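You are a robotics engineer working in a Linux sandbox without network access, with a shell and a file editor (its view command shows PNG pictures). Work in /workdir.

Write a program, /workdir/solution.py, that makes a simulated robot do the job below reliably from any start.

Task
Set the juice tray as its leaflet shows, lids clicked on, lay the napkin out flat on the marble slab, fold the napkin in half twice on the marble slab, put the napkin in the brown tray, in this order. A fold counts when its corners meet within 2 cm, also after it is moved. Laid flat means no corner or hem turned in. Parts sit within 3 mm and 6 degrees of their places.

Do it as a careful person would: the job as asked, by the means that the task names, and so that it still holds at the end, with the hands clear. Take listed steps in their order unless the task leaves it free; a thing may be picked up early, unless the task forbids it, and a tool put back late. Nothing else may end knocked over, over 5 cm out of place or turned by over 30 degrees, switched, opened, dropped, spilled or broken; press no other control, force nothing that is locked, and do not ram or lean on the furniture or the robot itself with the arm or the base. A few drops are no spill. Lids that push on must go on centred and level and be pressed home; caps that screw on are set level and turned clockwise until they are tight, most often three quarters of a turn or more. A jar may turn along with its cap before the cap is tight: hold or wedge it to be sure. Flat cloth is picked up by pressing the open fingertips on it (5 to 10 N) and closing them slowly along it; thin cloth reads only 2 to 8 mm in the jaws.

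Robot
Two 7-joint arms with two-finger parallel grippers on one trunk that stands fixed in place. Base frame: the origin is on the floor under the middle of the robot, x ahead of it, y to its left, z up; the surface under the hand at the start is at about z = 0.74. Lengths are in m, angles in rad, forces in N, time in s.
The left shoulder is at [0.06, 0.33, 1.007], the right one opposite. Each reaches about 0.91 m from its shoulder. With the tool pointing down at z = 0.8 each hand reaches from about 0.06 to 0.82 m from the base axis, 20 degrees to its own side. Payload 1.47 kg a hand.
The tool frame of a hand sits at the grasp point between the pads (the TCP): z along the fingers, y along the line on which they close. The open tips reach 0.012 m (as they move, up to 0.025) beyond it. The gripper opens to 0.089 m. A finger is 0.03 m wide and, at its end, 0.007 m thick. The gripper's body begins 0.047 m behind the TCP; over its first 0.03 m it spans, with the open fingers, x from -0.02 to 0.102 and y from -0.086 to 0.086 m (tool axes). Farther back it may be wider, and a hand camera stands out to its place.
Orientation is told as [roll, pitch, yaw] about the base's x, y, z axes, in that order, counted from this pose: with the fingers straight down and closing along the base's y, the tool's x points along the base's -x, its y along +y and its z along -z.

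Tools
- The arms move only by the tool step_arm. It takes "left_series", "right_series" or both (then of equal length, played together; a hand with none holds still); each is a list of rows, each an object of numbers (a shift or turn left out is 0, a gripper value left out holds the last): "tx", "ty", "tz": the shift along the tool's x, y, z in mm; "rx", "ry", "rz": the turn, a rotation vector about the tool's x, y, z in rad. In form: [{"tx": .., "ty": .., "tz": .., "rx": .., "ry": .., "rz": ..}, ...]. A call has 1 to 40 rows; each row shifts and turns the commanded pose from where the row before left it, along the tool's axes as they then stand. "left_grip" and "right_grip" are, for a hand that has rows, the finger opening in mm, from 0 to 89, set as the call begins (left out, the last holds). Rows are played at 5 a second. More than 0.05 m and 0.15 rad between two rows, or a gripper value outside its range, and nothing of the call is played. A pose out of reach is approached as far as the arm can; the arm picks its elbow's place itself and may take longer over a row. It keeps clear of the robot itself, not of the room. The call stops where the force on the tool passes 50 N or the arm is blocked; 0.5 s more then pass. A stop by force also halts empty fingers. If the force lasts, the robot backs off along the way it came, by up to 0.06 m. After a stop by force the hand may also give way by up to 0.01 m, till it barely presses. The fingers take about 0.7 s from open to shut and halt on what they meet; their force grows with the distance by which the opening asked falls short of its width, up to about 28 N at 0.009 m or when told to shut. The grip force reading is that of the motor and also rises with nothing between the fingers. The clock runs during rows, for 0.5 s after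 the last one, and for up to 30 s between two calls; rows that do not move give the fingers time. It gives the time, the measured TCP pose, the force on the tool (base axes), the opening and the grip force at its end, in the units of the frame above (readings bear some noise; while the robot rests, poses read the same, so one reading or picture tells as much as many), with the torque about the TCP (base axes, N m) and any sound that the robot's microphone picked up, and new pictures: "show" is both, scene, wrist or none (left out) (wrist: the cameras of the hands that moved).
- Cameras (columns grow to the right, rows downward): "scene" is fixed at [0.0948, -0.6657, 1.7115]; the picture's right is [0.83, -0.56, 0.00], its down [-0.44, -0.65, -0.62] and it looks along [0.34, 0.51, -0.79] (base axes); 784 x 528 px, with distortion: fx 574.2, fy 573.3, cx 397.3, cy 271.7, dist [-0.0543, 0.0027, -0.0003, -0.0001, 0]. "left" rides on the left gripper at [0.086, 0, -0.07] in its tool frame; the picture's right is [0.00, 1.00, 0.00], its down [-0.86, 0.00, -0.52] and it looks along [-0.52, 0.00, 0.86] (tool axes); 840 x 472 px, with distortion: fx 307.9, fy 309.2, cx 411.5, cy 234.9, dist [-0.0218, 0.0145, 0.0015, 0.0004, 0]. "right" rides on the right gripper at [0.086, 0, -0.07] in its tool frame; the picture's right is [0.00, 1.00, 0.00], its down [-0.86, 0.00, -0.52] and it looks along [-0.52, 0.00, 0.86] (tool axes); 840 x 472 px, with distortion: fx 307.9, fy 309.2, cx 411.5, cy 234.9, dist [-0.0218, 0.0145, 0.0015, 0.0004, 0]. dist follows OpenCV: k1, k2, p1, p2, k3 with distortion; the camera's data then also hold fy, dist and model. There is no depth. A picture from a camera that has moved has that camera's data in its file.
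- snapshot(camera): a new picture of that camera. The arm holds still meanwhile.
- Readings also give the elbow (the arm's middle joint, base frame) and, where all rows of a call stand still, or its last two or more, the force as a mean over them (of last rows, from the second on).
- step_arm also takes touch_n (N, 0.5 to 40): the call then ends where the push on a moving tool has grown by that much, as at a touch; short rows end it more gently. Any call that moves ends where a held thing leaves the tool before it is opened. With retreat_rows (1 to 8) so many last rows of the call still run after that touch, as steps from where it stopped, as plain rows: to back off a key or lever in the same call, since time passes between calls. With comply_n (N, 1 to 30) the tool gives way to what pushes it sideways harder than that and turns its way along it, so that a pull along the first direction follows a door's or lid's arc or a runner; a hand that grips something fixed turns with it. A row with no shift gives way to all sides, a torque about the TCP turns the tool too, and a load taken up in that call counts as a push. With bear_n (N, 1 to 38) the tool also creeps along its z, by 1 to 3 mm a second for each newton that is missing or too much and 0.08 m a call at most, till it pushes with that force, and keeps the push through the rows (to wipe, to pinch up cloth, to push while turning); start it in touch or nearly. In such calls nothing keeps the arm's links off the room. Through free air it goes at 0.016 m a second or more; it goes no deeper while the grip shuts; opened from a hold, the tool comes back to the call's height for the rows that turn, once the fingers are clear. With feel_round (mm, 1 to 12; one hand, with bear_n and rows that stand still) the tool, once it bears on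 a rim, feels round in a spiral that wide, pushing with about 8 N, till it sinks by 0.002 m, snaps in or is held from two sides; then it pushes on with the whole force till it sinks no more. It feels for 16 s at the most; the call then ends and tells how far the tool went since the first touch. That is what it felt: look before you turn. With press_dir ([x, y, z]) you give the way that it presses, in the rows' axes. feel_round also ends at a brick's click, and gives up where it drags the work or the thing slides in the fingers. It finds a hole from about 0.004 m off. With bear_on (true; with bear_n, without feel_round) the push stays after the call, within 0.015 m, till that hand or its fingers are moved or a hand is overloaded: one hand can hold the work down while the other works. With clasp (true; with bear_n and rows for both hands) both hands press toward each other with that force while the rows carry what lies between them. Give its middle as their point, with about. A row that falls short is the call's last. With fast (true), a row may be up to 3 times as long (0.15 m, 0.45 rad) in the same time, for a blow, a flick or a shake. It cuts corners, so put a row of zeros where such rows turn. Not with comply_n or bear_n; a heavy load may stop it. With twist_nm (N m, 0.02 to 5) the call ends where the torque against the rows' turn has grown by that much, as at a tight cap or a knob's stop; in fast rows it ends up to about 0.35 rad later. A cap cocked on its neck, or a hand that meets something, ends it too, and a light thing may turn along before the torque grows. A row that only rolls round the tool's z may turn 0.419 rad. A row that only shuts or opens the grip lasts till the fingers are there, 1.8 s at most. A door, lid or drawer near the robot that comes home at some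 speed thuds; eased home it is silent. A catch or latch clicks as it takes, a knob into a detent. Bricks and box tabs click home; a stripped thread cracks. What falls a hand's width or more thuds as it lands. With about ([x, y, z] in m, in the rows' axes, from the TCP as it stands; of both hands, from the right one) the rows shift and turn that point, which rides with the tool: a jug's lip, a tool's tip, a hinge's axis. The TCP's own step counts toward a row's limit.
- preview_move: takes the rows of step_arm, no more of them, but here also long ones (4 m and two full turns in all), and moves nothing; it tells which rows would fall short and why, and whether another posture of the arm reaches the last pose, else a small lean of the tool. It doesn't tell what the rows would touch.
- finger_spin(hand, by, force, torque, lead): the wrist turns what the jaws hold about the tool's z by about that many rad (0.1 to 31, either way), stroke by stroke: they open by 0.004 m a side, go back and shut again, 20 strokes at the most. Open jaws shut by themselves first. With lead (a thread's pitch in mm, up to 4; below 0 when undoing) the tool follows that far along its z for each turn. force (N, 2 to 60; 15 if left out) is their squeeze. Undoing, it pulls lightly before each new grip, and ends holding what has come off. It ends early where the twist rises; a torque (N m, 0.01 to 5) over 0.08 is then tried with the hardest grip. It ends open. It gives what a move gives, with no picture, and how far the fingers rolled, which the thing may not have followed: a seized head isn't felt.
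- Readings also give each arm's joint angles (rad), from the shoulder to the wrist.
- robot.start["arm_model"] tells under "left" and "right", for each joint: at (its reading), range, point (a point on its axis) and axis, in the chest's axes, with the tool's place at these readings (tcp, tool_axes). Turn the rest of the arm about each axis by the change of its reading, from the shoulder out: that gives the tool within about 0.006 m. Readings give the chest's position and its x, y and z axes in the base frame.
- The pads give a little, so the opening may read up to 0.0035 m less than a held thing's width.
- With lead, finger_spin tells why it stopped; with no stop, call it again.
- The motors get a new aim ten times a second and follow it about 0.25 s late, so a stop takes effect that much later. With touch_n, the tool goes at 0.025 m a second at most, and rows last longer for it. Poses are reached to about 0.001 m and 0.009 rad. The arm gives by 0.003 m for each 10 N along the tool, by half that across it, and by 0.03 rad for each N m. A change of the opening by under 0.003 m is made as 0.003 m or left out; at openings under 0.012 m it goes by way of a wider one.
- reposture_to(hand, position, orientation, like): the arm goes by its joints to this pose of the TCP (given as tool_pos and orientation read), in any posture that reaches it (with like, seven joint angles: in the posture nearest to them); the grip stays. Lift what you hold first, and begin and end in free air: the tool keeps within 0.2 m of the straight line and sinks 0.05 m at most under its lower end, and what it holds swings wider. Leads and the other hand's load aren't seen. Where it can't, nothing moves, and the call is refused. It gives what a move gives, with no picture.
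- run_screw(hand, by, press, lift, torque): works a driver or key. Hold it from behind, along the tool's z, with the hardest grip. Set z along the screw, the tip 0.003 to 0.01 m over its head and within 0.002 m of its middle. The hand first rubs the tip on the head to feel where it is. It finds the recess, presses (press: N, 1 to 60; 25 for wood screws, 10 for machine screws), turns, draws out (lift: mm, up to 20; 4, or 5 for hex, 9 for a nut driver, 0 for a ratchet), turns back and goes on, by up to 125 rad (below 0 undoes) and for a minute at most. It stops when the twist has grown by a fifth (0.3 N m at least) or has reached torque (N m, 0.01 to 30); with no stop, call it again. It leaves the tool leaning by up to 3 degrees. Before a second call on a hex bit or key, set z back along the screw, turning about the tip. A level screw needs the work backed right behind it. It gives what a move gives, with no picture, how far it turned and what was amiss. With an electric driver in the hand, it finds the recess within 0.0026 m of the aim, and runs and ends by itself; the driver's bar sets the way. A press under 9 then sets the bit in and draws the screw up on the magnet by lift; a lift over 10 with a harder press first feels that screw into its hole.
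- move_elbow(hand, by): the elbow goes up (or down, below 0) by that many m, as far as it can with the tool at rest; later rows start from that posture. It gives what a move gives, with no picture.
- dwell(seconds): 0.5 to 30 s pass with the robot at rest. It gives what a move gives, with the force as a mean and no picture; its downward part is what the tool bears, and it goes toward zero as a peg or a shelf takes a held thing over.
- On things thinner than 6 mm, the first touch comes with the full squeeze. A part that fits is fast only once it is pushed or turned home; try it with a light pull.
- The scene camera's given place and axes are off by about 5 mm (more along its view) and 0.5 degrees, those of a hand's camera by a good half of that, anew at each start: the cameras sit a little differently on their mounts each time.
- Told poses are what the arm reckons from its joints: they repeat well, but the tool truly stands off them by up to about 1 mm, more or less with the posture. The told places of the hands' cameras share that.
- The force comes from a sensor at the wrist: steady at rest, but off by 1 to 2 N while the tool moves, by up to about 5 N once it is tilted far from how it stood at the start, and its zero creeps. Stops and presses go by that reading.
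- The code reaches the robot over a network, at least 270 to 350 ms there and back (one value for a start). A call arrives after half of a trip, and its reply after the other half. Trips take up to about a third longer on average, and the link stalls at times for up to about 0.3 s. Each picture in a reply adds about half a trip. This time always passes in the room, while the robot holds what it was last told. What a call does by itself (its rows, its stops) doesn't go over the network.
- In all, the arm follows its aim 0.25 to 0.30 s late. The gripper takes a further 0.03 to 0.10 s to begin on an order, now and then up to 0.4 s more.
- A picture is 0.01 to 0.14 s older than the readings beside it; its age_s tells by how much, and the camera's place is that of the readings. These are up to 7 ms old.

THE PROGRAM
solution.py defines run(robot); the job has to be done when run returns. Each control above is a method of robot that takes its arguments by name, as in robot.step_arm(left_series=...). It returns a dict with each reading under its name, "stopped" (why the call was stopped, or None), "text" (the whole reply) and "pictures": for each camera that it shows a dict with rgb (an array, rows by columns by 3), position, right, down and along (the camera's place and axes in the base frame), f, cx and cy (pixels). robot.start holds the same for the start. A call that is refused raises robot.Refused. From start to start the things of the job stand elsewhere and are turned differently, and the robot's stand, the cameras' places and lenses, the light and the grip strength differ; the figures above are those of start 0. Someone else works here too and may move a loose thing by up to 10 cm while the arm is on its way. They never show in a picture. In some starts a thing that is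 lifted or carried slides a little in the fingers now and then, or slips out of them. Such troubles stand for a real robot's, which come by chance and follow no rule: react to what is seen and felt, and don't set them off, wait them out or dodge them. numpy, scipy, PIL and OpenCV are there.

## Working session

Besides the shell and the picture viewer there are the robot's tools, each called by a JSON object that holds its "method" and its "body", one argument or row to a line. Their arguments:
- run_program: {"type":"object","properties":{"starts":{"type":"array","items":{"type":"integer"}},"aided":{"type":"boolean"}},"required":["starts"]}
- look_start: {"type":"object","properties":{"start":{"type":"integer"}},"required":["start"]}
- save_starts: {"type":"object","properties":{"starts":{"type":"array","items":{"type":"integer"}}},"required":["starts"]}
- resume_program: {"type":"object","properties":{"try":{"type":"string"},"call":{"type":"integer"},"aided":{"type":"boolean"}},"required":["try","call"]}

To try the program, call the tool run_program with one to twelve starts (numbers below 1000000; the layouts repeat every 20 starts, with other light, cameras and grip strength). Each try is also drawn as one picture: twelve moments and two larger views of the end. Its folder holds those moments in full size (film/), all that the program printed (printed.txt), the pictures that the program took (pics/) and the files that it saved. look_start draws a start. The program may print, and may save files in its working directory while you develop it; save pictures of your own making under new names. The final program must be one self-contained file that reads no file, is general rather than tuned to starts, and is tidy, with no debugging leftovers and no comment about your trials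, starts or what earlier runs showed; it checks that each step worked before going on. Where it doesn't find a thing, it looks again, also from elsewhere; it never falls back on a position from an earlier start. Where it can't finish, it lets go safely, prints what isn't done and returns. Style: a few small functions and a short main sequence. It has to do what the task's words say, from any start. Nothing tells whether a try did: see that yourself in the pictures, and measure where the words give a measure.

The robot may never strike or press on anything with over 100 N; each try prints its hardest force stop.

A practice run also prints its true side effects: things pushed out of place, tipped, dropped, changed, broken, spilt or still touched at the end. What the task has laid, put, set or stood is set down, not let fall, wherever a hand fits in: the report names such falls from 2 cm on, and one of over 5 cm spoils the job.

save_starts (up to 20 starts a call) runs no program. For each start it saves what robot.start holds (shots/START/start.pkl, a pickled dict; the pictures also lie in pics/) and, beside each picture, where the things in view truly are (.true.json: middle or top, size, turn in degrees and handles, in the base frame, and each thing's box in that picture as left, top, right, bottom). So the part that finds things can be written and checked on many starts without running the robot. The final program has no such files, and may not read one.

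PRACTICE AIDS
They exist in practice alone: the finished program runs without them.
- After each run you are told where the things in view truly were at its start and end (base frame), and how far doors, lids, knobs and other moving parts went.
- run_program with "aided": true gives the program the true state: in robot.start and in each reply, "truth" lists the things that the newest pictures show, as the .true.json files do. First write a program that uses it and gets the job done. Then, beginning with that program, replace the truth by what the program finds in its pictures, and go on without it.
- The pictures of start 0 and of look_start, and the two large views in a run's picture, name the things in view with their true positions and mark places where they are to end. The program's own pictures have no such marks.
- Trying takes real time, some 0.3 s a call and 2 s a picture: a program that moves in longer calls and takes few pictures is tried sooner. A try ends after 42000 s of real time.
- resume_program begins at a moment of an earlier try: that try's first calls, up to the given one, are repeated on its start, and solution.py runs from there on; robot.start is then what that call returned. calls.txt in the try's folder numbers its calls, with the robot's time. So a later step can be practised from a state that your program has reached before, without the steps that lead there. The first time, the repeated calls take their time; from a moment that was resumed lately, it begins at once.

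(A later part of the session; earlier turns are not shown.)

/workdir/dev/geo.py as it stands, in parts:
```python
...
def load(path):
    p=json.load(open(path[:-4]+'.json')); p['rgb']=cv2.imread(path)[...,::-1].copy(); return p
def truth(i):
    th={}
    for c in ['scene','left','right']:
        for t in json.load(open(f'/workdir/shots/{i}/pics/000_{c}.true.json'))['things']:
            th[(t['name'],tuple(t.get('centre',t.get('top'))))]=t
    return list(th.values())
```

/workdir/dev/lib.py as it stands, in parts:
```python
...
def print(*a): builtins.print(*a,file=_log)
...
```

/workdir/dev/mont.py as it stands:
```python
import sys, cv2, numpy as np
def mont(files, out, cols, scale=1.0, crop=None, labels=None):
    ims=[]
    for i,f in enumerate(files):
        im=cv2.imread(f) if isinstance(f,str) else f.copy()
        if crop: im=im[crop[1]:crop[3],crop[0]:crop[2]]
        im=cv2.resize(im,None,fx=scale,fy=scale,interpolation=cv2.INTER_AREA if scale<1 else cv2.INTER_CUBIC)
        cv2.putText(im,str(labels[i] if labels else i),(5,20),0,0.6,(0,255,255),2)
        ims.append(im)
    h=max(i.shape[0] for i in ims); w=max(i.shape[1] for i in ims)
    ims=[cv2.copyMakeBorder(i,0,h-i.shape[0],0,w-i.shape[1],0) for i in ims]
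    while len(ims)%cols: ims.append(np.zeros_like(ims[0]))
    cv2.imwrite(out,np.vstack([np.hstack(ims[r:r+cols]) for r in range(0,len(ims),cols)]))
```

View /workdir/dev/m1.png

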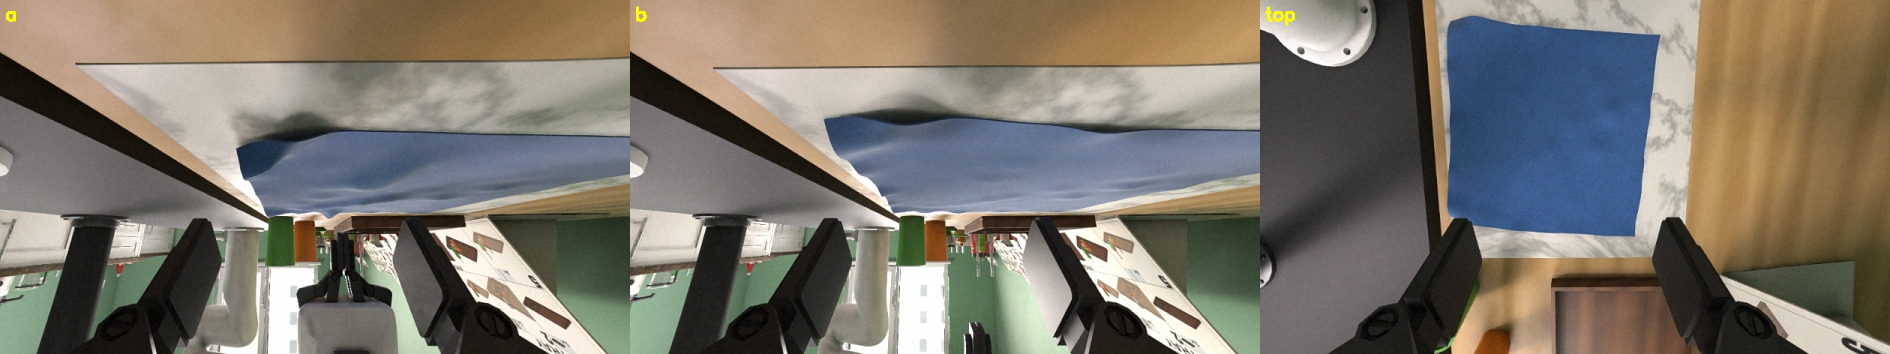

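```bash
cd /workdir && cat dev/lib.py && cat solution.py && ls runs dev
```

```text
import numpy as np, os, sys, pickle, cv2, time
from scipy.spatial.transform import Rotation as Rot
np.set_printoptions(precision=4,suppress=True,linewidth=160)
import builtins
_log=open('log.txt','a',buffering=1)
def print(*a): builtins.print(*a,file=_log)
def mm(v): return str(np.round(np.array(v)*1000).astype(int).tolist()).replace(' ','')
def flat(v): v=np.array([v[0],v[1],0.]); return v/np.linalg.norm(v)
R0=np.diag([-1.,1,-1])
def rpy(r=0,p=0,y=0): return Rot.from_euler('xyz',[r,p,y]).as_matrix()@R0
def down(yaw=0,lean=(0,0)):
    """tool z leaned toward the horizontal vector lean (rad)"""
    return Rot.from_rotvec([lean[1],-lean[0],0]).as_matrix()@rpy(0,0,yaw)
V=lambda *a: np.array(a,float)
class B:
    def __init__(s,robot):
        s.r=robot; s.st=robot.start; s.cmd={h:s.pose(h) for h in ('left','right')}; s.n=0; s.t0=time.time(); s.truth=s.st.get('truth')
    def pose(s,h): return np.array(s.st[h+'_tool_pos']), rpy(*s.st[h+'_orientation'])
    def thing(s,name): return [t for t in s.truth if t['name']==name]
    def take(s,st):
        s.st=st; s.n+=1
        if st.get('truth'): s.truth=st['truth']
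    def move(s,paths,grip={},step=0.04,turn=0.13,hold=0,show='none',tag='',**kw):
        """paths: hand -> list of (p,R)"""
        rows={h:[] for h in paths}; cur={h:s.cmd[h] for h in paths}
        for k in range(len(next(iter(paths.values())))):
            d={}
            for h in paths:
                p,R=paths[h][k]; p=cur[h][0] if p is None else np.array(p,float); R=cur[h][1] if R is None else R
                d[h]=(p-cur[h][0],Rot.from_matrix(cur[h][1].T@R).as_rotvec(),p,R)
            n=int(max(1,*[np.ceil(np.linalg.norm(v[0])/step-1e-6) for v in d.values()],*[np.ceil(np.linalg.norm(v[1])/turn) for v in d.values()]))
            for h in paths:
                Rc=cur[h][1]
                for i in range(n):
                    t=Rc.T@d[h][0]/n*1000; w=d[h][1]/n
                    rows[h].append(dict(tx=t[0],ty=t[1],tz=t[2],rx=w[0],ry=w[1],rz=w[2]))
                    Rc=Rc@Rot.from_rotvec(w).as_matrix()
                cur[h]=d[h][2:]
        for h in paths: rows[h]+=[dict(tx=0)]*hold
        N=len(rows[h])
        for i in range(0,N,40):
            a={h+'_series':rows[h][i:i+40] for h in paths}
            a.update({h+'_grip':g for h,g in grip.items()})
            s.take(s.r.step_arm(**a,show=show if i+40>=N else 'none',**kw))
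            if s.st['stopped']: break
        out=f"[{s.n}] {tag} t={s.st['time']}"
        for h in paths:
            p1,R1=s.pose(h); e=p1-cur[h][0]; er=Rot.from_matrix(cur[h][1].T@R1).as_rotvec()
            out+=f" | {h[0]} {mm(p1)} e{mm(e)} F{s.st[h+'_force']} w={s.st[h+'_grip_width']*1000:.1f} gf={s.st[h+'_grasp_force']}"
            s.cmd[h]=cur[h] if not(s.st['stopped'] or kw or np.linalg.norm(e)>0.002 or np.linalg.norm(er)>0.03) else (p1,R1 if np.linalg.norm(er)>0.03 else cur[h][1])
        extra={k:v for k,v in s.st.items() if k not in ('text','truth','pictures','time','stopped') and not k.startswith(('left_','right_','chest','left joints','right joints','stopped in'))}
        print(out, (s.st['stopped'] or '')[:90], extra or '', f'wall {time.time()-s.t0:.0f}')
        return s.st
    def go(s,h,p=None,R=None,grip=None,**kw):
        return s.move({h:[(p,R)]},{} if grip is None else {h:grip},**kw)
    def by(s,h,d,**kw): return s.go(h,s.cmd[h][0]+d,**kw)
    def snap(s,cam,name=None):
        r=s.r.snapshot(camera=cam); s.n+=1
        if r.get('truth'): s.truth=r['truth']
        p=r['pictures'][cam]
        if name: cv2.imwrite(name+'.png',p['rgb'][...,::-1]); import json; json.dump({k:(v.tolist() if hasattr(v,'tolist') else v) for k,v in p.items() if k!='rgb'},open(name+'.json','w'))
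        return p
    def repost(s,h,p,ori,like=None):
        s.take(s.r.reposture_to(hand=h,position=list(map(float,p)),orientation=list(map(float,ori)),**({'like':like} if like else {})))
        s.cmd[h]=(np.array(p,float),rpy(*ori)); print(f'[{s.n}] repost',h,s.st[h+'_tool_pos'],s.st[h+'_joint angles'],s.st['time'])
    def nap(s):
        n=s.thing('napkin')[0]; print('   napkin',mm(n['own_corners']),'open',n['lies_open'],'top',n['top_z']); return np.array(n['own_corners'])

    def sync(s,*hs):
        for h in hs: s.cmd[h]=(s.pose(h)[0],s.cmd[h][1])
    def pinch(s,tg,w=35,f=7,show='none'):
        """tg: hand -> (tip point, R)"""
        tcp={h:(V(p[0],p[1],0.741)-0.025*R[:,2],R) for h,(p,R) in tg.items()}
        s.move({h:[(p+V(0,0,0.05),R),(p+V(0,0,0.004),R)] for h,(p,R) in tcp.items()},{h:w for h in tg},tag='above')
        s.move({h:[(None,None)] for h in tg},hold=2,bear_n=f,tag='bear',show=show)
        s.move({h:[(None,None)] for h in tg},{h:0 for h in tg},hold=0,bear_n=f,tag='shut')
        s.move({h:[(s.cmd[h][0]+V(0,0,0.02),None)] for h in tg},step=0.01,tag='lift',show=show); s.sync(*tg)

def tcp(p,R): return (np.array(p,float)-0.025*R[:,2],R)
def variant(tag):
    k=0
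    while True:
        try: os.mkdir(f'/tmp/var_{tag}_{k}'); print('VARIANT',k); return k
        except FileExistsError: k+=1
import sys; sys.path.insert(0,'/workdir/dev')
from lib import *
def run(robot):
    b=B(robot)
    S=V(0.365,0.175,0.74)
    oc=b.nap(); oc[:,2]=0.741
    b.repost('left',[0.35,0.32,0.92],[0,0,-1.57],like=[0,0,0,1.9,0,1.4,1.57])
    Rv=down(-1.57,(0,-0.75))
    b.move({'left':[(V(0.26,0.29,0.86),Rv),(V(0.26,0.29,0.795),Rv)],'right':[(V(0.30,0.12,0.9),down(1.57)),(V(0.30,0.12,0.80),down(1.57))]},{'left':89,'right':0})
    b.snap('left','a')
    R=down(-0.8)
    b.move({'left':[(V(0.26,0.29,0.83),Rv),(V(0.262,0.285,0.80),R),(V(0.262,0.285,0.769),R)],'right':[(V(0.30,0.12,0.8),None),(V(0.30,0.12,0.8),None),(V(0.30,0.12,0.769),None)]},{'left':0})
    b.move({h:[(None,None)] for h in ('left','right')},hold=5,bear_n=4,tag='bear'); b.nap()
    b.by('left',V(-0.015,0.02,0),step=0.005,bear_n=2); b.nap()
    b.by('left',V(-0.02,0.025,0),step=0.005,bear_n=2); b.nap()
    b.move({'left':[(V(0.26,0.30,0.83),R),(V(0.26,0.29,0.83),Rv),(V(0.26,0.29,0.795),Rv)],'right':[(V(0.30,0.12,0.9),None)]*3},{'left':89})
    b.snap('left','b'); b.nap()
    b.move({'left':[(S+V(0.0,-0.06,0.22),down(-1.57,(0,0.4)))],'right':[(S+V(-0.1,-0.35,0.22),down(1.57))]})
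    b.snap('left','top')
dev:
__pycache__
geo.py
kin.py
last.sh
lib.py
m1.png
m2.png
mont.py
orth.py
pics.py

runs:
002_start0
003_start7
004_start2
004_start7
005_start7
006_start7
007_start7
008_start7
009_start7
010_start7
011_start7
012_start7
013_start7
```

```bash
cd /workdir && cat dev/geo.py dev/orth.py dev/pics.py dev/last.sh dev/kin.py; cat shots/7/pics/000_left.true.json | head -c 5000
```

```text
import numpy as np, cv2, json, pickle
def project(pic,P):
    P=np.asarray(P,float); d=P-np.array(pic['position'])
    z=d@np.array(pic['along']); x=d@np.array(pic['right'])/z; y=d@np.array(pic['down'])/z
    k1,k2,p1,p2,k3=pic['dist']; r2=x*x+y*y; g=1+k1*r2+k2*r2**2+k3*r2**3
    u=(x*g+2*p1*x*y+p2*(r2+2*x*x))*pic['f']+pic['cx']; v=(y*g+p1*(r2+2*y*y)+2*p2*x*y)*pic['fy']+pic['cy']
    return np.stack([u,v],-1)
def ortho(pic,c,half,z,res=0.001):
    n=int(2*half/res); a=(half-np.arange(n)*res)
    X,Y=np.meshgrid(c[0]+a,c[1]+a,indexing='ij')
    uv=project(pic,np.stack([X,Y,np.full_like(X,z)],-1)).astype(np.float32)
    return cv2.remap(pic['rgb'],uv[...,0],uv[...,1],cv2.INTER_LINEAR)
def load(path):
    p=json.load(open(path[:-4]+'.json')); p['rgb']=cv2.imread(path)[...,::-1].copy(); return p
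def truth(i):
    th={}
    for c in ['scene','left','right']:
        for t in json.load(open(f'/workdir/shots/{i}/pics/000_{c}.true.json'))['things']:
            th[(t['name'],tuple(t.get('centre',t.get('top'))))]=t
    return list(th.values())
import sys,glob
from geo import *; from mont import mont
cx,cy=float(sys.argv[1]),float(sys.argv[2]); ims=[];labs=[]
for a in sys.argv[3:]:
    r,f=a.split(':')
    for p in sorted(glob.glob(f'/workdir/runs/{r}*/{f}.png')+glob.glob(f'/workdir/runs/{r}*/pics/{f}.png')):
        im=ortho(load(p),(cx,cy),0.2,0.742,0.0008)[...,::-1].copy(); ims.append(im); labs.append(p.split('/')[3]+' '+p.split('/')[-1][:-4])
mont(ims,'m1.png',min(3,len(ims)),labels=labs)
import sys,glob,os
from mont import mont
d=sorted(glob.glob('/workdir/runs/'+sys.argv[1]+'*'))[-1]
pat=sys.argv[2] if len(sys.argv)>2 else 'pics/*.png'
fs=[]
for p in pat.split(','): fs+=sorted(glob.glob(d+'/'+p))
if len(sys.argv)>5: fs=eval('fs['+sys.argv[5]+']')
print(d,[os.path.basename(f) for f in fs])
mont(fs,'/workdir/dev/m1.png',int(sys.argv[3]) if len(sys.argv)>3 else 3,float(sys.argv[4]) if len(sys.argv)>4 else 0.6,labels=[os.path.basename(f)[:-4] for f in fs])
#!/bin/bash
cd /workdir; date; for d in $(ls -dtr runs/* | tail -${1:-1}); do echo $d; cut -c1-${2:-230} $d/log.txt; done
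import numpy as np, pickle
from scipy.spatial.transform import Rotation as Rot
from scipy.optimize import least_squares
S0=pickle.load(open('/workdir/shots/0/start.pkl','rb'))
AM=S0['arm_model']; CH=np.array([0,0,1.0069])
def fk(h,q,pts=False):
    m=AM[h]; R=np.eye(3); t=np.zeros(3); out=[]
    for i in range(7):
        a=np.array(m['axis'][i]); a=a/np.linalg.norm(a); p=np.array(m['point'][i])
        out.append(R@p+t+CH)
        Ri=Rot.from_rotvec(a*(q[i]-m['at'][i])).as_matrix()
        t=R@(p-Ri@p)+t; R=R@Ri
    P=R@np.array(m['tcp'])+t+CH; A=R@np.array(m['tool_axes']).T
    return (P,A,np.array(out)) if pts else (P,A)
def ik(h,p,R,q0,w=0.003):
    lo,hi=np.array(AM[h]['range']).T
    def f(q):
        P,A=fk(h,q); return np.r_[P-p,0.3*Rot.from_matrix(R.T@A).as_rotvec(),w*q[2],w*0.1*(q-q0)]
    r=least_squares(f,np.clip(q0,lo+1e-3,hi-1e-3),bounds=(lo,hi))
    return r.x,np.linalg.norm(r.fun[:6])
{"time_s": 0.0, "things": [{"name": "white spice shaker", "centre": [0.487, -0.423, 0.767], "size": [0.03, 0.03, 0.054], "yaw": 169.0, "tilt": 0, "foot_top_z": [0.74, 0.794], "box": [-18, 163, -6, 185]}, {"name": "green juice cup", "centre": [0.209, -0.042, 0.782], "size": [0.054, 0.054, 0.085], "yaw": 42.0, "tilt": 0, "foot_top_z": [0.74, 0.825]}, {"name": "steel straw", "centre": [0.387, -0.398, 0.82], "size": [0.008, 0.008, 0.145], "yaw": -82.0, "tilt": 0, "foot_top_z": [0.748, 0.893]}, {"name": "orange juice cup", "centre": [0.252, -0.136, 0.782], "size": [0.054, 0.054, 0.085], "yaw": -69.0, "tilt": 0, "foot_top_z": [0.74, 0.825]}, {"name": "steel straw", "centre": [0.431, -0.392, 0.82], "size": [0.008, 0.008, 0.145], "yaw": -82.0, "tilt": 0, "foot_top_z": [0.748, 0.893]}, {"name": "green cup lid", "centre": [0.287, -0.329, 0.754], "size": [0.058, 0.058, 0.028], "yaw": -74.0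, "tilt": 0, "foot_top_z": [0.74, 0.768]}, {"name": "orange cup lid", "centre": [0.235, -0.245, 0.754], "size": [0.058, 0.058, 0.028], "yaw": -88.0, "tilt": 0, "foot_top_z": [0.74, 0.768]}, {"name": "napkin", "centre": [0.519, 0.201, 0.755], "corners": [[0.391, 0.229, 0.741], [0.508, 0.064, 0.756], [0.625, 0.206, 0.741], [0.56, 0.292, 0.761]], "top_z": 0.79, "own_corners": [[0.593, 0.254, 0.757], [0.625, 0.206, 0.741], [0.556, 0.066, 0.747], [0.391, 0.229, 0.741]], "lies_open": 0.41, "box": [421, 70, 628, 269]}, {"name": "marble slab", "top": [0.365, 0.175, 0.74], "size": [0.34, 0.33], "yaw": -90.0}, {"name": "brown tray", "top": [0.445, -0.135, 0.746], "size": [0.196, 0.196], "yaw": -90.0}, {"name": "brown tray", "centre": [0.445, -0.19, 0.751], "size": [0.32, 0.21, 0.022], "yaw": -90.0, "tilt": 0, "foot_top_z": [0.74, 0.762], "box": [-27, -9, 346, 230]}, {"name": "steel straw holder", "centre": [0.409, -0.395, 0.762], "size": [0.044, 0.084, 0.045], "yaw": -82.0, "tilt": 0, "foot_top_z": [0.74, 0.785], "box": [-19, 116, -6, 136]}, {"name": "leaflet", "centre": [0.707, -0.221, 0.873], "size": [0.42, 0.193, 0.265], "yaw": -83.0, "tilt": 0, "foot_top_z": [0.74, 1.005], "box": [-29, 246, 379, 486]}, {"name": "green pusher", "centre": [0.42, -0.51, 0.781], "size": [0.04, 0.04, 0.082], "yaw": -90.0, "tilt": 0, "foot_top_z": [0.74, 0.822]}, {"name": "black pulp beaker", "centre": [0.255, -0.472, 0.767], "size": [0.054, 0.054, 0.055], "yaw": -90.0, "tilt": 0, "foot_top_z": [0.74, 0.795]}, {"name": "green froth sieve", "centre": [0.34, -0.505, 0.752], "size": [0.056, 0.056, 0.025], "yaw": -90.0, "tilt": 0, "foot_top_z": [0.74, 0.765]}]}
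```

View /workdir/start0/pics/000_scene.png

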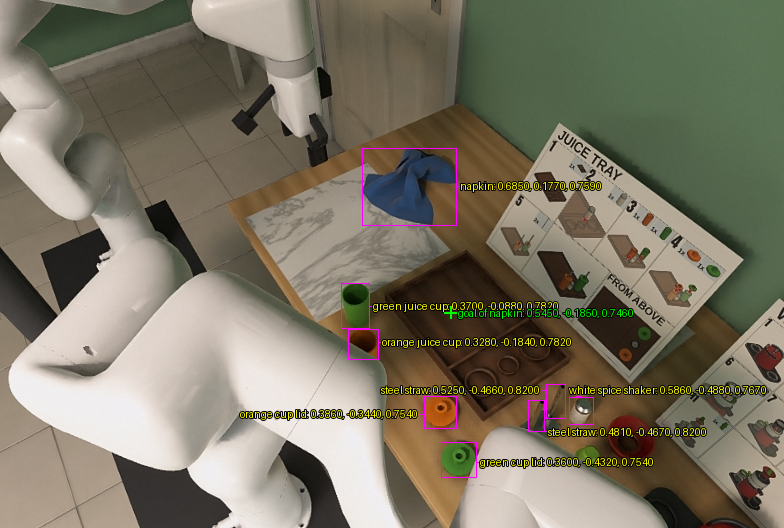

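```bash
cd /workdir && cat > dev/layouts.py <<'E'
from geo import *
for i in range(20):
    th=truth(i); print('--',i)
    s=''
    for t in th:
        c=t.get('centre',t.get('top'))
        s+=f"{t['name']}:{int(c[0]*1000)},{int(c[1]*1000)}" + (f" y{t['yaw']:.0f}" if t['name'] in('leaflet','steel straw holder') else '')+'; '
    print(s.replace('steel ','').replace('juice ','').replace('white spice ','').replace('cup lid','lid'))
E
cd dev && python layouts.py
```

```text
-- 0
shaker:586,-488; green cup:370,-88; straw:481,-467; orange cup:328,-184; straw:525,-466; green lid:360,-432; orange lid:386,-344; napkin:685,177; marble slab:465,125; brown tray:545,-185; clear shot beaker:355,-607; clear juicing bowl:380,-750; black pulp beaker:355,-522; orange shaft seal:455,-635; green froth sieve:440,-555; white wiper cage:370,-905; 
-- 1
shaker:394,-280; green cup:380,45; straw:456,-309; orange cup:398,-60; straw:496,-329; green lid:326,-241; orange lid:342,-150; napkin:705,302; marble slab:465,275; brown tray:545,-35; brown tray:545,-90; straw holder:476,-319 y-117; black pulp beaker:355,-372; green pusher:520,-410; green froth sieve:440,-405; clear shot beaker:355,-457; 
-- 2
shaker:531,-290; green cup:402,-131; straw:618,-294; orange cup:400,89; straw:661,-303; green lid:428,-217; orange lid:401,-297; napkin:708,332; marble slab:515,275; brown tray:595,-35; clear juicing bowl:430,-600; white wiper cage:420,-755; clear shot beaker:405,-457; orange shaft seal:505,-485; black pulp beaker:405,-372; red juicer base:615,-635; 
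-- 3
shaker:444,-357; green cup:329,44; straw:551,-393; orange cup:312,-68; straw:594,-383; green lid:319,-308; orange lid:317,-189; napkin:658,247; marble slab:415,225; brown tray:495,-85; brown tray:495,-140; green pusher:470,-460; black pulp beaker:305,-422; straw holder:573,-388 y-77; green froth sieve:390,-455; leaflet:754,-33 y-89; 
-- 4
shaker:335,-130; green cup:336,22; straw:505,-371; orange cup:308,-255; straw:544,-351; green lid:352,-345; orange lid:385,-253; napkin:600,241; marble slab:465,225; brown tray:545,-85; clear juicing bowl:380,-650; clear shot beaker:355,-507; orange shaft seal:455,-535; white wiper cage:370,-805; black pulp beaker:355,-422; green froth sieve:440,-455; 
-- 5
shaker:465,-314; green cup:388,86; straw:527,-324; orange cup:345,-16; straw:571,-321; green lid:356,-298; orange lid:373,-116; napkin:665,306; marble slab:465,275; brown tray:545,-35; brown tray:545,-90; black pulp beaker:355,-372; straw holder:549,-322 y-87; green pusher:520,-410; green froth sieve:440,-405; clear shot beaker:355,-457; 
-- 6
shaker:387,-349; green cup:298,41; straw:494,-344; orange cup:289,-81; straw:536,-358; green lid:294,-329; orange lid:327,-218; napkin:586,253; marble slab:415,225; brown tray:495,-85; straw holder:515,-351 y-109; leaflet:763,-162 y-101; brown tray:495,-140; green pusher:470,-460; red feed hopper:565,-475; 
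-- 7
shaker:487,-423; green cup:209,-42; straw:387,-398; orange cup:252,-136; straw:431,-392; green lid:287,-329; orange lid:235,-245; napkin:519,201; marble slab:365,175; brown tray:445,-135; brown tray:445,-190; straw holder:409,-395 y-82; leaflet:707,-221 y-83; green pusher:420,-510; black pulp beaker:255,-472; green froth sieve:340,-505; 
-- 8
shaker:615,-302; green cup:361,-9; straw:512,-303; orange cup:327,-109; straw:555,-312; green lid:323,-262; orange lid:434,-326; napkin:651,337; marble slab:465,275; brown tray:545,-35; black pulp beaker:355,-372; straw holder:534,-308 y-102; green froth sieve:440,-405; green pusher:520,-410; brown tray:545,-90; clear shot beaker:355,-457; 
-- 9
shaker:299,-192; green cup:357,44; straw:559,-375; orange cup:331,-77; straw:602,-364; green lid:387,-289; orange lid:374,-182; napkin:702,231; marble slab:465,225; brown tray:545,-85; brown tray:545,-140; straw holder:581,-369 y-76; green pusher:520,-460; black pulp beaker:355,-422; green froth sieve:440,-455; red feed hopper:615,-475; 
-- 10
shaker:614,-407; green cup:427,-7; straw:504,-430; orange cup:336,-54; straw:546,-416; green lid:423,-333; orange lid:404,-236; napkin:723,229; marble slab:515,175; brown tray:595,-135; clear shot beaker:405,-557; clear juicing bowl:430,-700; black pulp beaker:405,-472; white wiper cage:420,-855; orange shaft seal:505,-585; green froth sieve:490,-505; 
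-- 11
shaker:728,-390; green cup:361,-50; straw:497,-417; orange cup:378,-154; straw:541,-419; green lid:378,-333; orange lid:353,-236; napkin:641,227; marble slab:465,175; brown tray:545,-135; brown tray:545,-190; straw holder:519,-418 y-94; black pulp beaker:355,-472; green pusher:520,-510; green froth sieve:440,-505; 
-- 12
shaker:356,-357; green cup:335,39; straw:445,-330; orange cup:334,-77; straw:486,-348; green lid:354,-274; orange lid:330,-191; napkin:638,246; marble slab:465,225; brown tray:515,-64; straw holder:466,-339 y-114; brown tray:516,-119; black pulp beaker:355,-422; green pusher:520,-460; green froth sieve:440,-455; clear shot beaker:355,-507; 
-- 13
shaker:440,-410; green cup:353,-19; straw:564,-398; orange cup:343,-107; straw:606,-408; green lid:344,-377; orange lid:351,-260; napkin:664,198; marble slab:465,175; brown tray:545,-135; brown tray:545,-190; straw holder:585,-403 y-103; black pulp beaker:355,-472; green pusher:520,-510; green froth sieve:440,-505; leaflet:812,-191 y-85; 
-- 14
shaker:311,-286; green cup:276,44; straw:489,-339; orange cup:262,-50; straw:531,-325; green lid:217,-261; orange lid:267,-149; napkin:585,291; marble slab:365,275; brown tray:445,-35; leaflet:723,-54 y-81; straw holder:510,-332 y-71; brown tray:445,-90; red feed hopper:515,-425; green pusher:420,-410; green froth sieve:340,-405; 
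-- 15
shaker:505,-441; green cup:383,-34; straw:601,-429; orange cup:399,-115; straw:645,-423; green lid:423,-346; orange lid:414,-206; napkin:783,226; marble slab:515,175; brown tray:595,-135; clear shot beaker:405,-557; clear juicing bowl:430,-700; black pulp beaker:405,-472; white wiper cage:420,-855; orange shaft seal:505,-585; green froth sieve:490,-505; 
-- 16
shaker:440,-212; green cup:398,44; straw:576,-383; orange cup:415,-127; straw:620,-380; green lid:423,-334; orange lid:371,-208; napkin:693,266; marble slab:515,225; brown tray:595,-85; brown tray:595,-140; black pulp beaker:405,-422; straw holder:598,-382 y-86; green froth sieve:490,-455; green pusher:570,-460; clear shot beaker:405,-507; 
-- 17
shaker:563,-330; green cup:329,16; straw:421,-375; orange cup:291,-68; straw:465,-380; green lid:280,-319; orange lid:292,-170; napkin:570,245; marble slab:415,225; brown tray:495,-85; straw holder:443,-378 y-96; brown tray:495,-140; green pusher:470,-460; green froth sieve:390,-455; black pulp beaker:305,-422; red feed hopper:565,-475; 
-- 18
shaker:394,-340; green cup:386,-20; straw:623,-357; orange cup:323,-103; straw:665,-344; green lid:370,-275; orange lid:380,-187; napkin:673,250; marble slab:465,225; brown tray:545,-85; clear juicing bowl:380,-650; clear shot beaker:355,-507; white wiper cage:370,-805; orange shaft seal:455,-535; black pulp beaker:355,-422; green froth sieve:440,-455; 
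-- 19
shaker:657,-392; green cup:288,44; straw:436,-344; orange cup:318,-83; straw:473,-368; green lid:315,-275; orange lid:285,-178; napkin:655,256; marble slab:415,225; brown tray:495,-85; brown tray:495,-140; straw holder:455,-356 y-123; green pusher:470,-460; black pulp beaker:305,-422; green froth sieve:390,-455; leaflet:758,-136 y-92; 
```

```bash
cd /workdir && cat > dev/core.py <<'E'
import cv2
import numpy as np
from scipy import ndimage
from scipy.optimize import least_squares
from scipy.spatial.transform import Rotation

TABLE = 0.74
TIP = 0.025                       # nearly shut fingertips beyond the TCP
SHOULDER = {"left": np.array([0.06, 0.33]), "right": np.array([0.06, -0.33])}
FINGERS_DOWN = np.diag([-1.0, 1.0, -1.0])


class Trouble(Exception):
    """A step that could not be done."""


# ---------------------------------------------------------------- geometry

def vec(*values):
    return np.array(values, float)


def at(xy, z):
    return vec(xy[0], xy[1], z)


def unit(v):
    return v / np.linalg.norm(v)


def heading(v):
    return np.arctan2(v[1], v[0])


def towards(angle):
    return vec(np.cos(angle), np.sin(angle))


def wrap(angle):
    return (angle + np.pi) % (2 * np.pi) - np.pi


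def turned(rotvec):
    return Rotation.from_rotvec(rotvec).as_matrix()


def frame(yaw, lean=(0, 0)):
    """Tool axes for a yaw, with the fingers leaning along the level vector lean (rad)."""
    return turned([lean[1], -lean[0], 0]) @ turned([0, 0, yaw]) @ FINGERS_DOWN


def yaw_and_lean(axes):
    sideways = np.linalg.norm(axes[:2, 2])
    lean = axes[:2, 2] * np.arctan2(sideways, -axes[2, 2]) / max(sideways, 1e-9)
    return heading(-(turned([-lean[1], lean[0], 0]) @ axes)[:, 0]), lean


def wrist_turn(hand, position, yaw):
    """The yaw counted from the arm's own direction; the wrist cannot pass through 0."""
    return (yaw - heading(position[:2] - SHOULDER[hand])) % (2 * np.pi)


class View:
    """A hand camera's picture, with its told pose corrected by fix (shift, rotation vector)."""

    def __init__(self, picture, fix):
        told = np.array([picture["right"], picture["down"], picture["along"]]).T
        self.picture, self.rgb = picture, picture["rgb"]
        self.origin = np.array(picture["position"]) + told @ fix[:3]
        self.axes = told @ turned(fix[3:])
        self.lens = np.array([[picture["f"], 0, picture["cx"]], [0, picture["fy"], picture["cy"]], [0, 0, 1]])
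        self.dist = np.array(picture["dist"], float)

    def pixels(self, points):
        local = (np.asarray(points) - self.origin) @ self.axes
        x, y = np.moveaxis(local[..., :2] / np.maximum(local[..., 2:], 1e-3), -1, 0)
        k1, k2, p1, p2, k3 = self.dist
        r2 = np.minimum(x * x + y * y, 4.0)
        gain = 1 + r2 * (k1 + r2 * (k2 + r2 * k3))
        bent = np.stack([x * gain + 2 * p1 * x * y + p2 * (r2 + 2 * x * x),
                         y * gain + 2 * p2 * x * y + p1 * (r2 + 2 * y * y)], -1)
        return bent * np.diag(self.lens)[:2] + self.lens[:2, 2]

    def rays(self, pixels):
        flat = cv2.undistortPoints(np.array(pixels, float).reshape(-1, 1, 2), self.lens, self.dist)[:, 0]
        return np.c_[flat, np.ones(len(flat))] @ self.axes.T

    def on_plane(self, pixels, z):
        rays = self.rays(pixels)
        return self.origin[:2] + rays[:, :2] * ((z - self.origin[2]) / rays[:, 2:])

    def sample(self, image, points):
        uv = self.pixels(points).astype(np.float32)
        return cv2.remap(image, uv[..., 0], uv[..., 1], cv2.INTER_LINEAR)


class Grid:
    """A level square of cells; rows run along x and columns along y."""

    def __init__(self, centre, half, z, cell=0.001):
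        self.corner, self.cell, self.z = np.array(centre[:2]) - half, cell, z
        count = int(2 * half / cell)
        self.points = self.place(np.stack(np.meshgrid(np.arange(count), np.arange(count)), -1))

    def place(self, column_row):
        xy = self.corner + np.asarray(column_row, float)[..., ::-1] * self.cell
        return np.concatenate([xy, np.full(xy.shape[:-1] + (1,), self.z)], -1)


# ---------------------------------------------------------------- the robot

class Rig:
    """Keeps the commanded pose and the camera correction of both hands."""

    def __init__(self, robot):
        self.robot, self.state = robot, robot.start
        self.aim = {hand: self.pose(hand) for hand in SHOULDER}
        self.fix = {hand: np.zeros(6) for hand in SHOULDER}

    def pose(self, hand):
        axes = Rotation.from_euler("xyz", self.state[hand + "_orientation"]).as_matrix() @ FINGERS_DOWN
        return np.array(self.state[hand + "_tool_pos"]), axes

    def width(self, hand):
        return self.state[hand + "_grip_width"]

    def force(self, hand):
        return np.array(self.state[hand + "_force"])

    def rows(self, paths, step):
        """Cuts the hands' ways into rows of equal number."""
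        rows = {hand: [] for hand in paths}
        now = {hand: self.aim[hand] for hand in paths}
        for goals in zip(*paths.values()):
            legs = {hand: (position - now[hand][0], Rotation.from_matrix(now[hand][1].T @ axes).as_rotvec())
                    for hand, (position, axes) in zip(paths, goals)}
            count = int(max(max(np.linalg.norm(shift) / step, np.linalg.norm(turn) / 0.14)
                            for shift, turn in legs.values()) - 1e-6) + 1
            for hand, (shift, turn) in legs.items():
                for i in range(count):
                    local = (now[hand][1] @ turned(turn * i / count)).T @ shift
                    values = np.r_[local * 1000, turn] / count
                    rows[hand].append(dict(zip(("tx", "ty", "tz", "rx", "ry", "rz"), values.tolist())))
            now = dict(zip(paths, goals))
        return rows

    def move(self, paths, grip=None, step=0.045, hold=0, **options):
        """Leads hands through lists of (position, axes); tells whether they got to the end."""
        rows = {hand: series + [{"tx": 0.0}] * hold for hand, series in self.rows(paths, step).items()}
        grips = {} if grip is None else {hand + "_grip": float(np.clip(grip * 1000, 0, 89)) for hand in paths}
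        for first in range(0, len(next(iter(rows.values()))), 40):
            series = {hand + "_series": rows[hand][first:first + 40] for hand in paths}
            self.state = self.robot.step_arm(**series, **grips, **options)
            cut = self.state["stopped"] or any("out of reach" in key for key in self.state)
            if cut:
                break
        for hand, path in paths.items():
            self.aim[hand] = self.pose(hand) if cut else path[-1]
            if options and not cut:
                self.aim[hand] = self.pose(hand)[0], path[-1][1]
        return not cut

    def shift(self, hands, by=(0, 0, 0), **options):
        return self.move({hand: [(self.aim[hand][0] + by, self.aim[hand][1])] for hand in hands}, **options)

    def way(self, hand, position, yaw, lean=(0, 0), count=12):
        """A straight way on which the wrist turns the way round that its joint allows."""
        start, axes = self.aim[hand]
        start_yaw, start_lean = yaw_and_lean(axes)
        turns = wrist_turn(hand, start, start_yaw), wrist_turn(hand, position, yaw)
        poses = []
        for s in np.linspace(0, 1, count + 1)[1:]:
            here = start + s * (position - start)
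            here_yaw = heading(here[:2] - SHOULDER[hand]) + turns[0] + s * (turns[1] - turns[0])
            poses.append((here, frame(here_yaw, start_lean + s * (np.array(lean) - start_lean))))
        return poses

    def go(self, hand, position, yaw, lean=(0, 0), **options):
        return self.move({hand: self.way(hand, position, yaw, lean, 4)}, **options)

    def look(self, hand):
        return View(self.robot.snapshot(camera=hand)["pictures"][hand], self.fix[hand])
E
cat > dev/dbg.py <<'E'
import builtins, time, os, json, pickle, numpy as np, cv2
import core
from core import *
np.set_printoptions(precision=4,suppress=True,linewidth=200)
_log=open('log.txt','a',buffering=1)
def log(*a): builtins.print(*a,file=_log)
def mm(v,d=0):
    v=np.round(np.array(v,float)*1000,d)
    return str((v.astype(int) if d==0 else v).tolist()).replace(' ','')
def variant(tag):
    k=0
    while True:
        try: os.mkdir(f'/tmp/var_{tag}_{k}'); log('VARIANT',k); return k
        except FileExistsError: k+=1
class Spy:
    """wraps robot: logs calls, keeps truth"""
    def __init__(s,robot,verbose=True):
        s.r=robot; s.start=robot.start; s.Refused=robot.Refused; s.n=0; s.t0=time.time(); s.truth={}; s.keep(robot.start); s.verbose=verbose; s.tag=''; s.np=0; s.last=robot.start
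    def keep(s,st):
        if st.get('truth'):
            names={t['name'] for t in st['truth']}
            for n in names: s.truth[n]=[t for t in st['truth'] if t['name']==n]
    def __getattr__(s,name):
        f=getattr(s.r,name)
        def call(**kw):
            st=f(**kw); s.n+=1; s.keep(st)
            if name=='snapshot':
                s.np+=1; p=st['pictures'][kw['camera']]; fn=f"p{s.np:02d}_{kw['camera'][0]}{s.tag}"
                pickle.dump({**p,'rgb':cv2.imencode('.jpg',p['rgb'][...,::-1],[1,97])[1],'truth':st.get('truth')},open(fn+'.pkl','wb'))
                if s.verbose: log(f'[{s.n}] pic',fn)
            elif 'time' in st:
                s.last=st
                hs=[h for h in ('left','right') if h+'_series' in kw or kw.get('hand')==h]
                o=f"[{s.n}] t={st['time']:.0f} "+' '.join(f"{k}={v}" for k,v in kw.items() if not k.endswith('_series') and not k.endswith('_grip'))
                for h in hs: o+=f" |{h[0]} {mm(st[h+'_tool_pos'])} F{np.round(st[h+'_force'],1).tolist()} w{st[h+'_grip_width']*1000:.1f} g{st[h+'_grasp_force']:.0f}"
                ex={k:v for k,v in st.items() if k not in ('text','truth','pictures','time','stopped') and not k.startswith(('left_','right_','chest','left joints','right joints','stopped in'))}
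                if s.verbose or ex or (st['stopped'] and 'touch_n' not in kw): log(o,(st['stopped'] or '')[:70],str(ex)[:160] if ex else '',f'W{time.time()-s.t0:.0f}')
            return st
        return call
    def nap(s,tag=''):
        n=s.truth['napkin'][0]; log('   napkin',tag,mm(n['own_corners']),'open',n['lies_open'],'top',n['top_z']); return np.array(n['own_corners'])
def loadpic(fn):
    p=pickle.load(open(fn,'rb')); p['rgb']=cv2.imdecode(p['rgb'],1)[...,::-1].copy(); return p
E
cat > solution.py <<'E'
import sys; sys.path.insert(0,'/workdir/dev')
from dbg import *
def aimed(target,yaw,height,tilt=0.35):
    # TCP such that the camera looks at target with the given tilt from the vertical
    xy=np.array(target[:2])+towards(yaw)*(0.086-(height+0.07)*np.tan(tilt))
    return at(xy,TABLE+height)
def run(robot):
    spy=Spy(robot); rig=Rig(spy)
    T=vec(0.43,0.2)
    for yaw,h in [(0.3,0.3),(1.57,0.17),(3.0,0.25),(4.6,0.15)]:
        rig.go('left',aimed(T,yaw,h),yaw); rig.look('left')
    rig.go('left',vec(0.35,0.5,1.0),4.9)
    for yaw,h,T in [(0.3,0.3,(0.42,-0.4)),(1.2,0.3,(0.45,-0.15)),(1.57,0.2,(0.43,0.15)),(3.0,0.25,(0.40,0.12)),(4.4,0.2,(0.40,0.1))]:
        rig.go('right',aimed(T,yaw,h),yaw); rig.look('right')
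E
```

```text
(no output)
```

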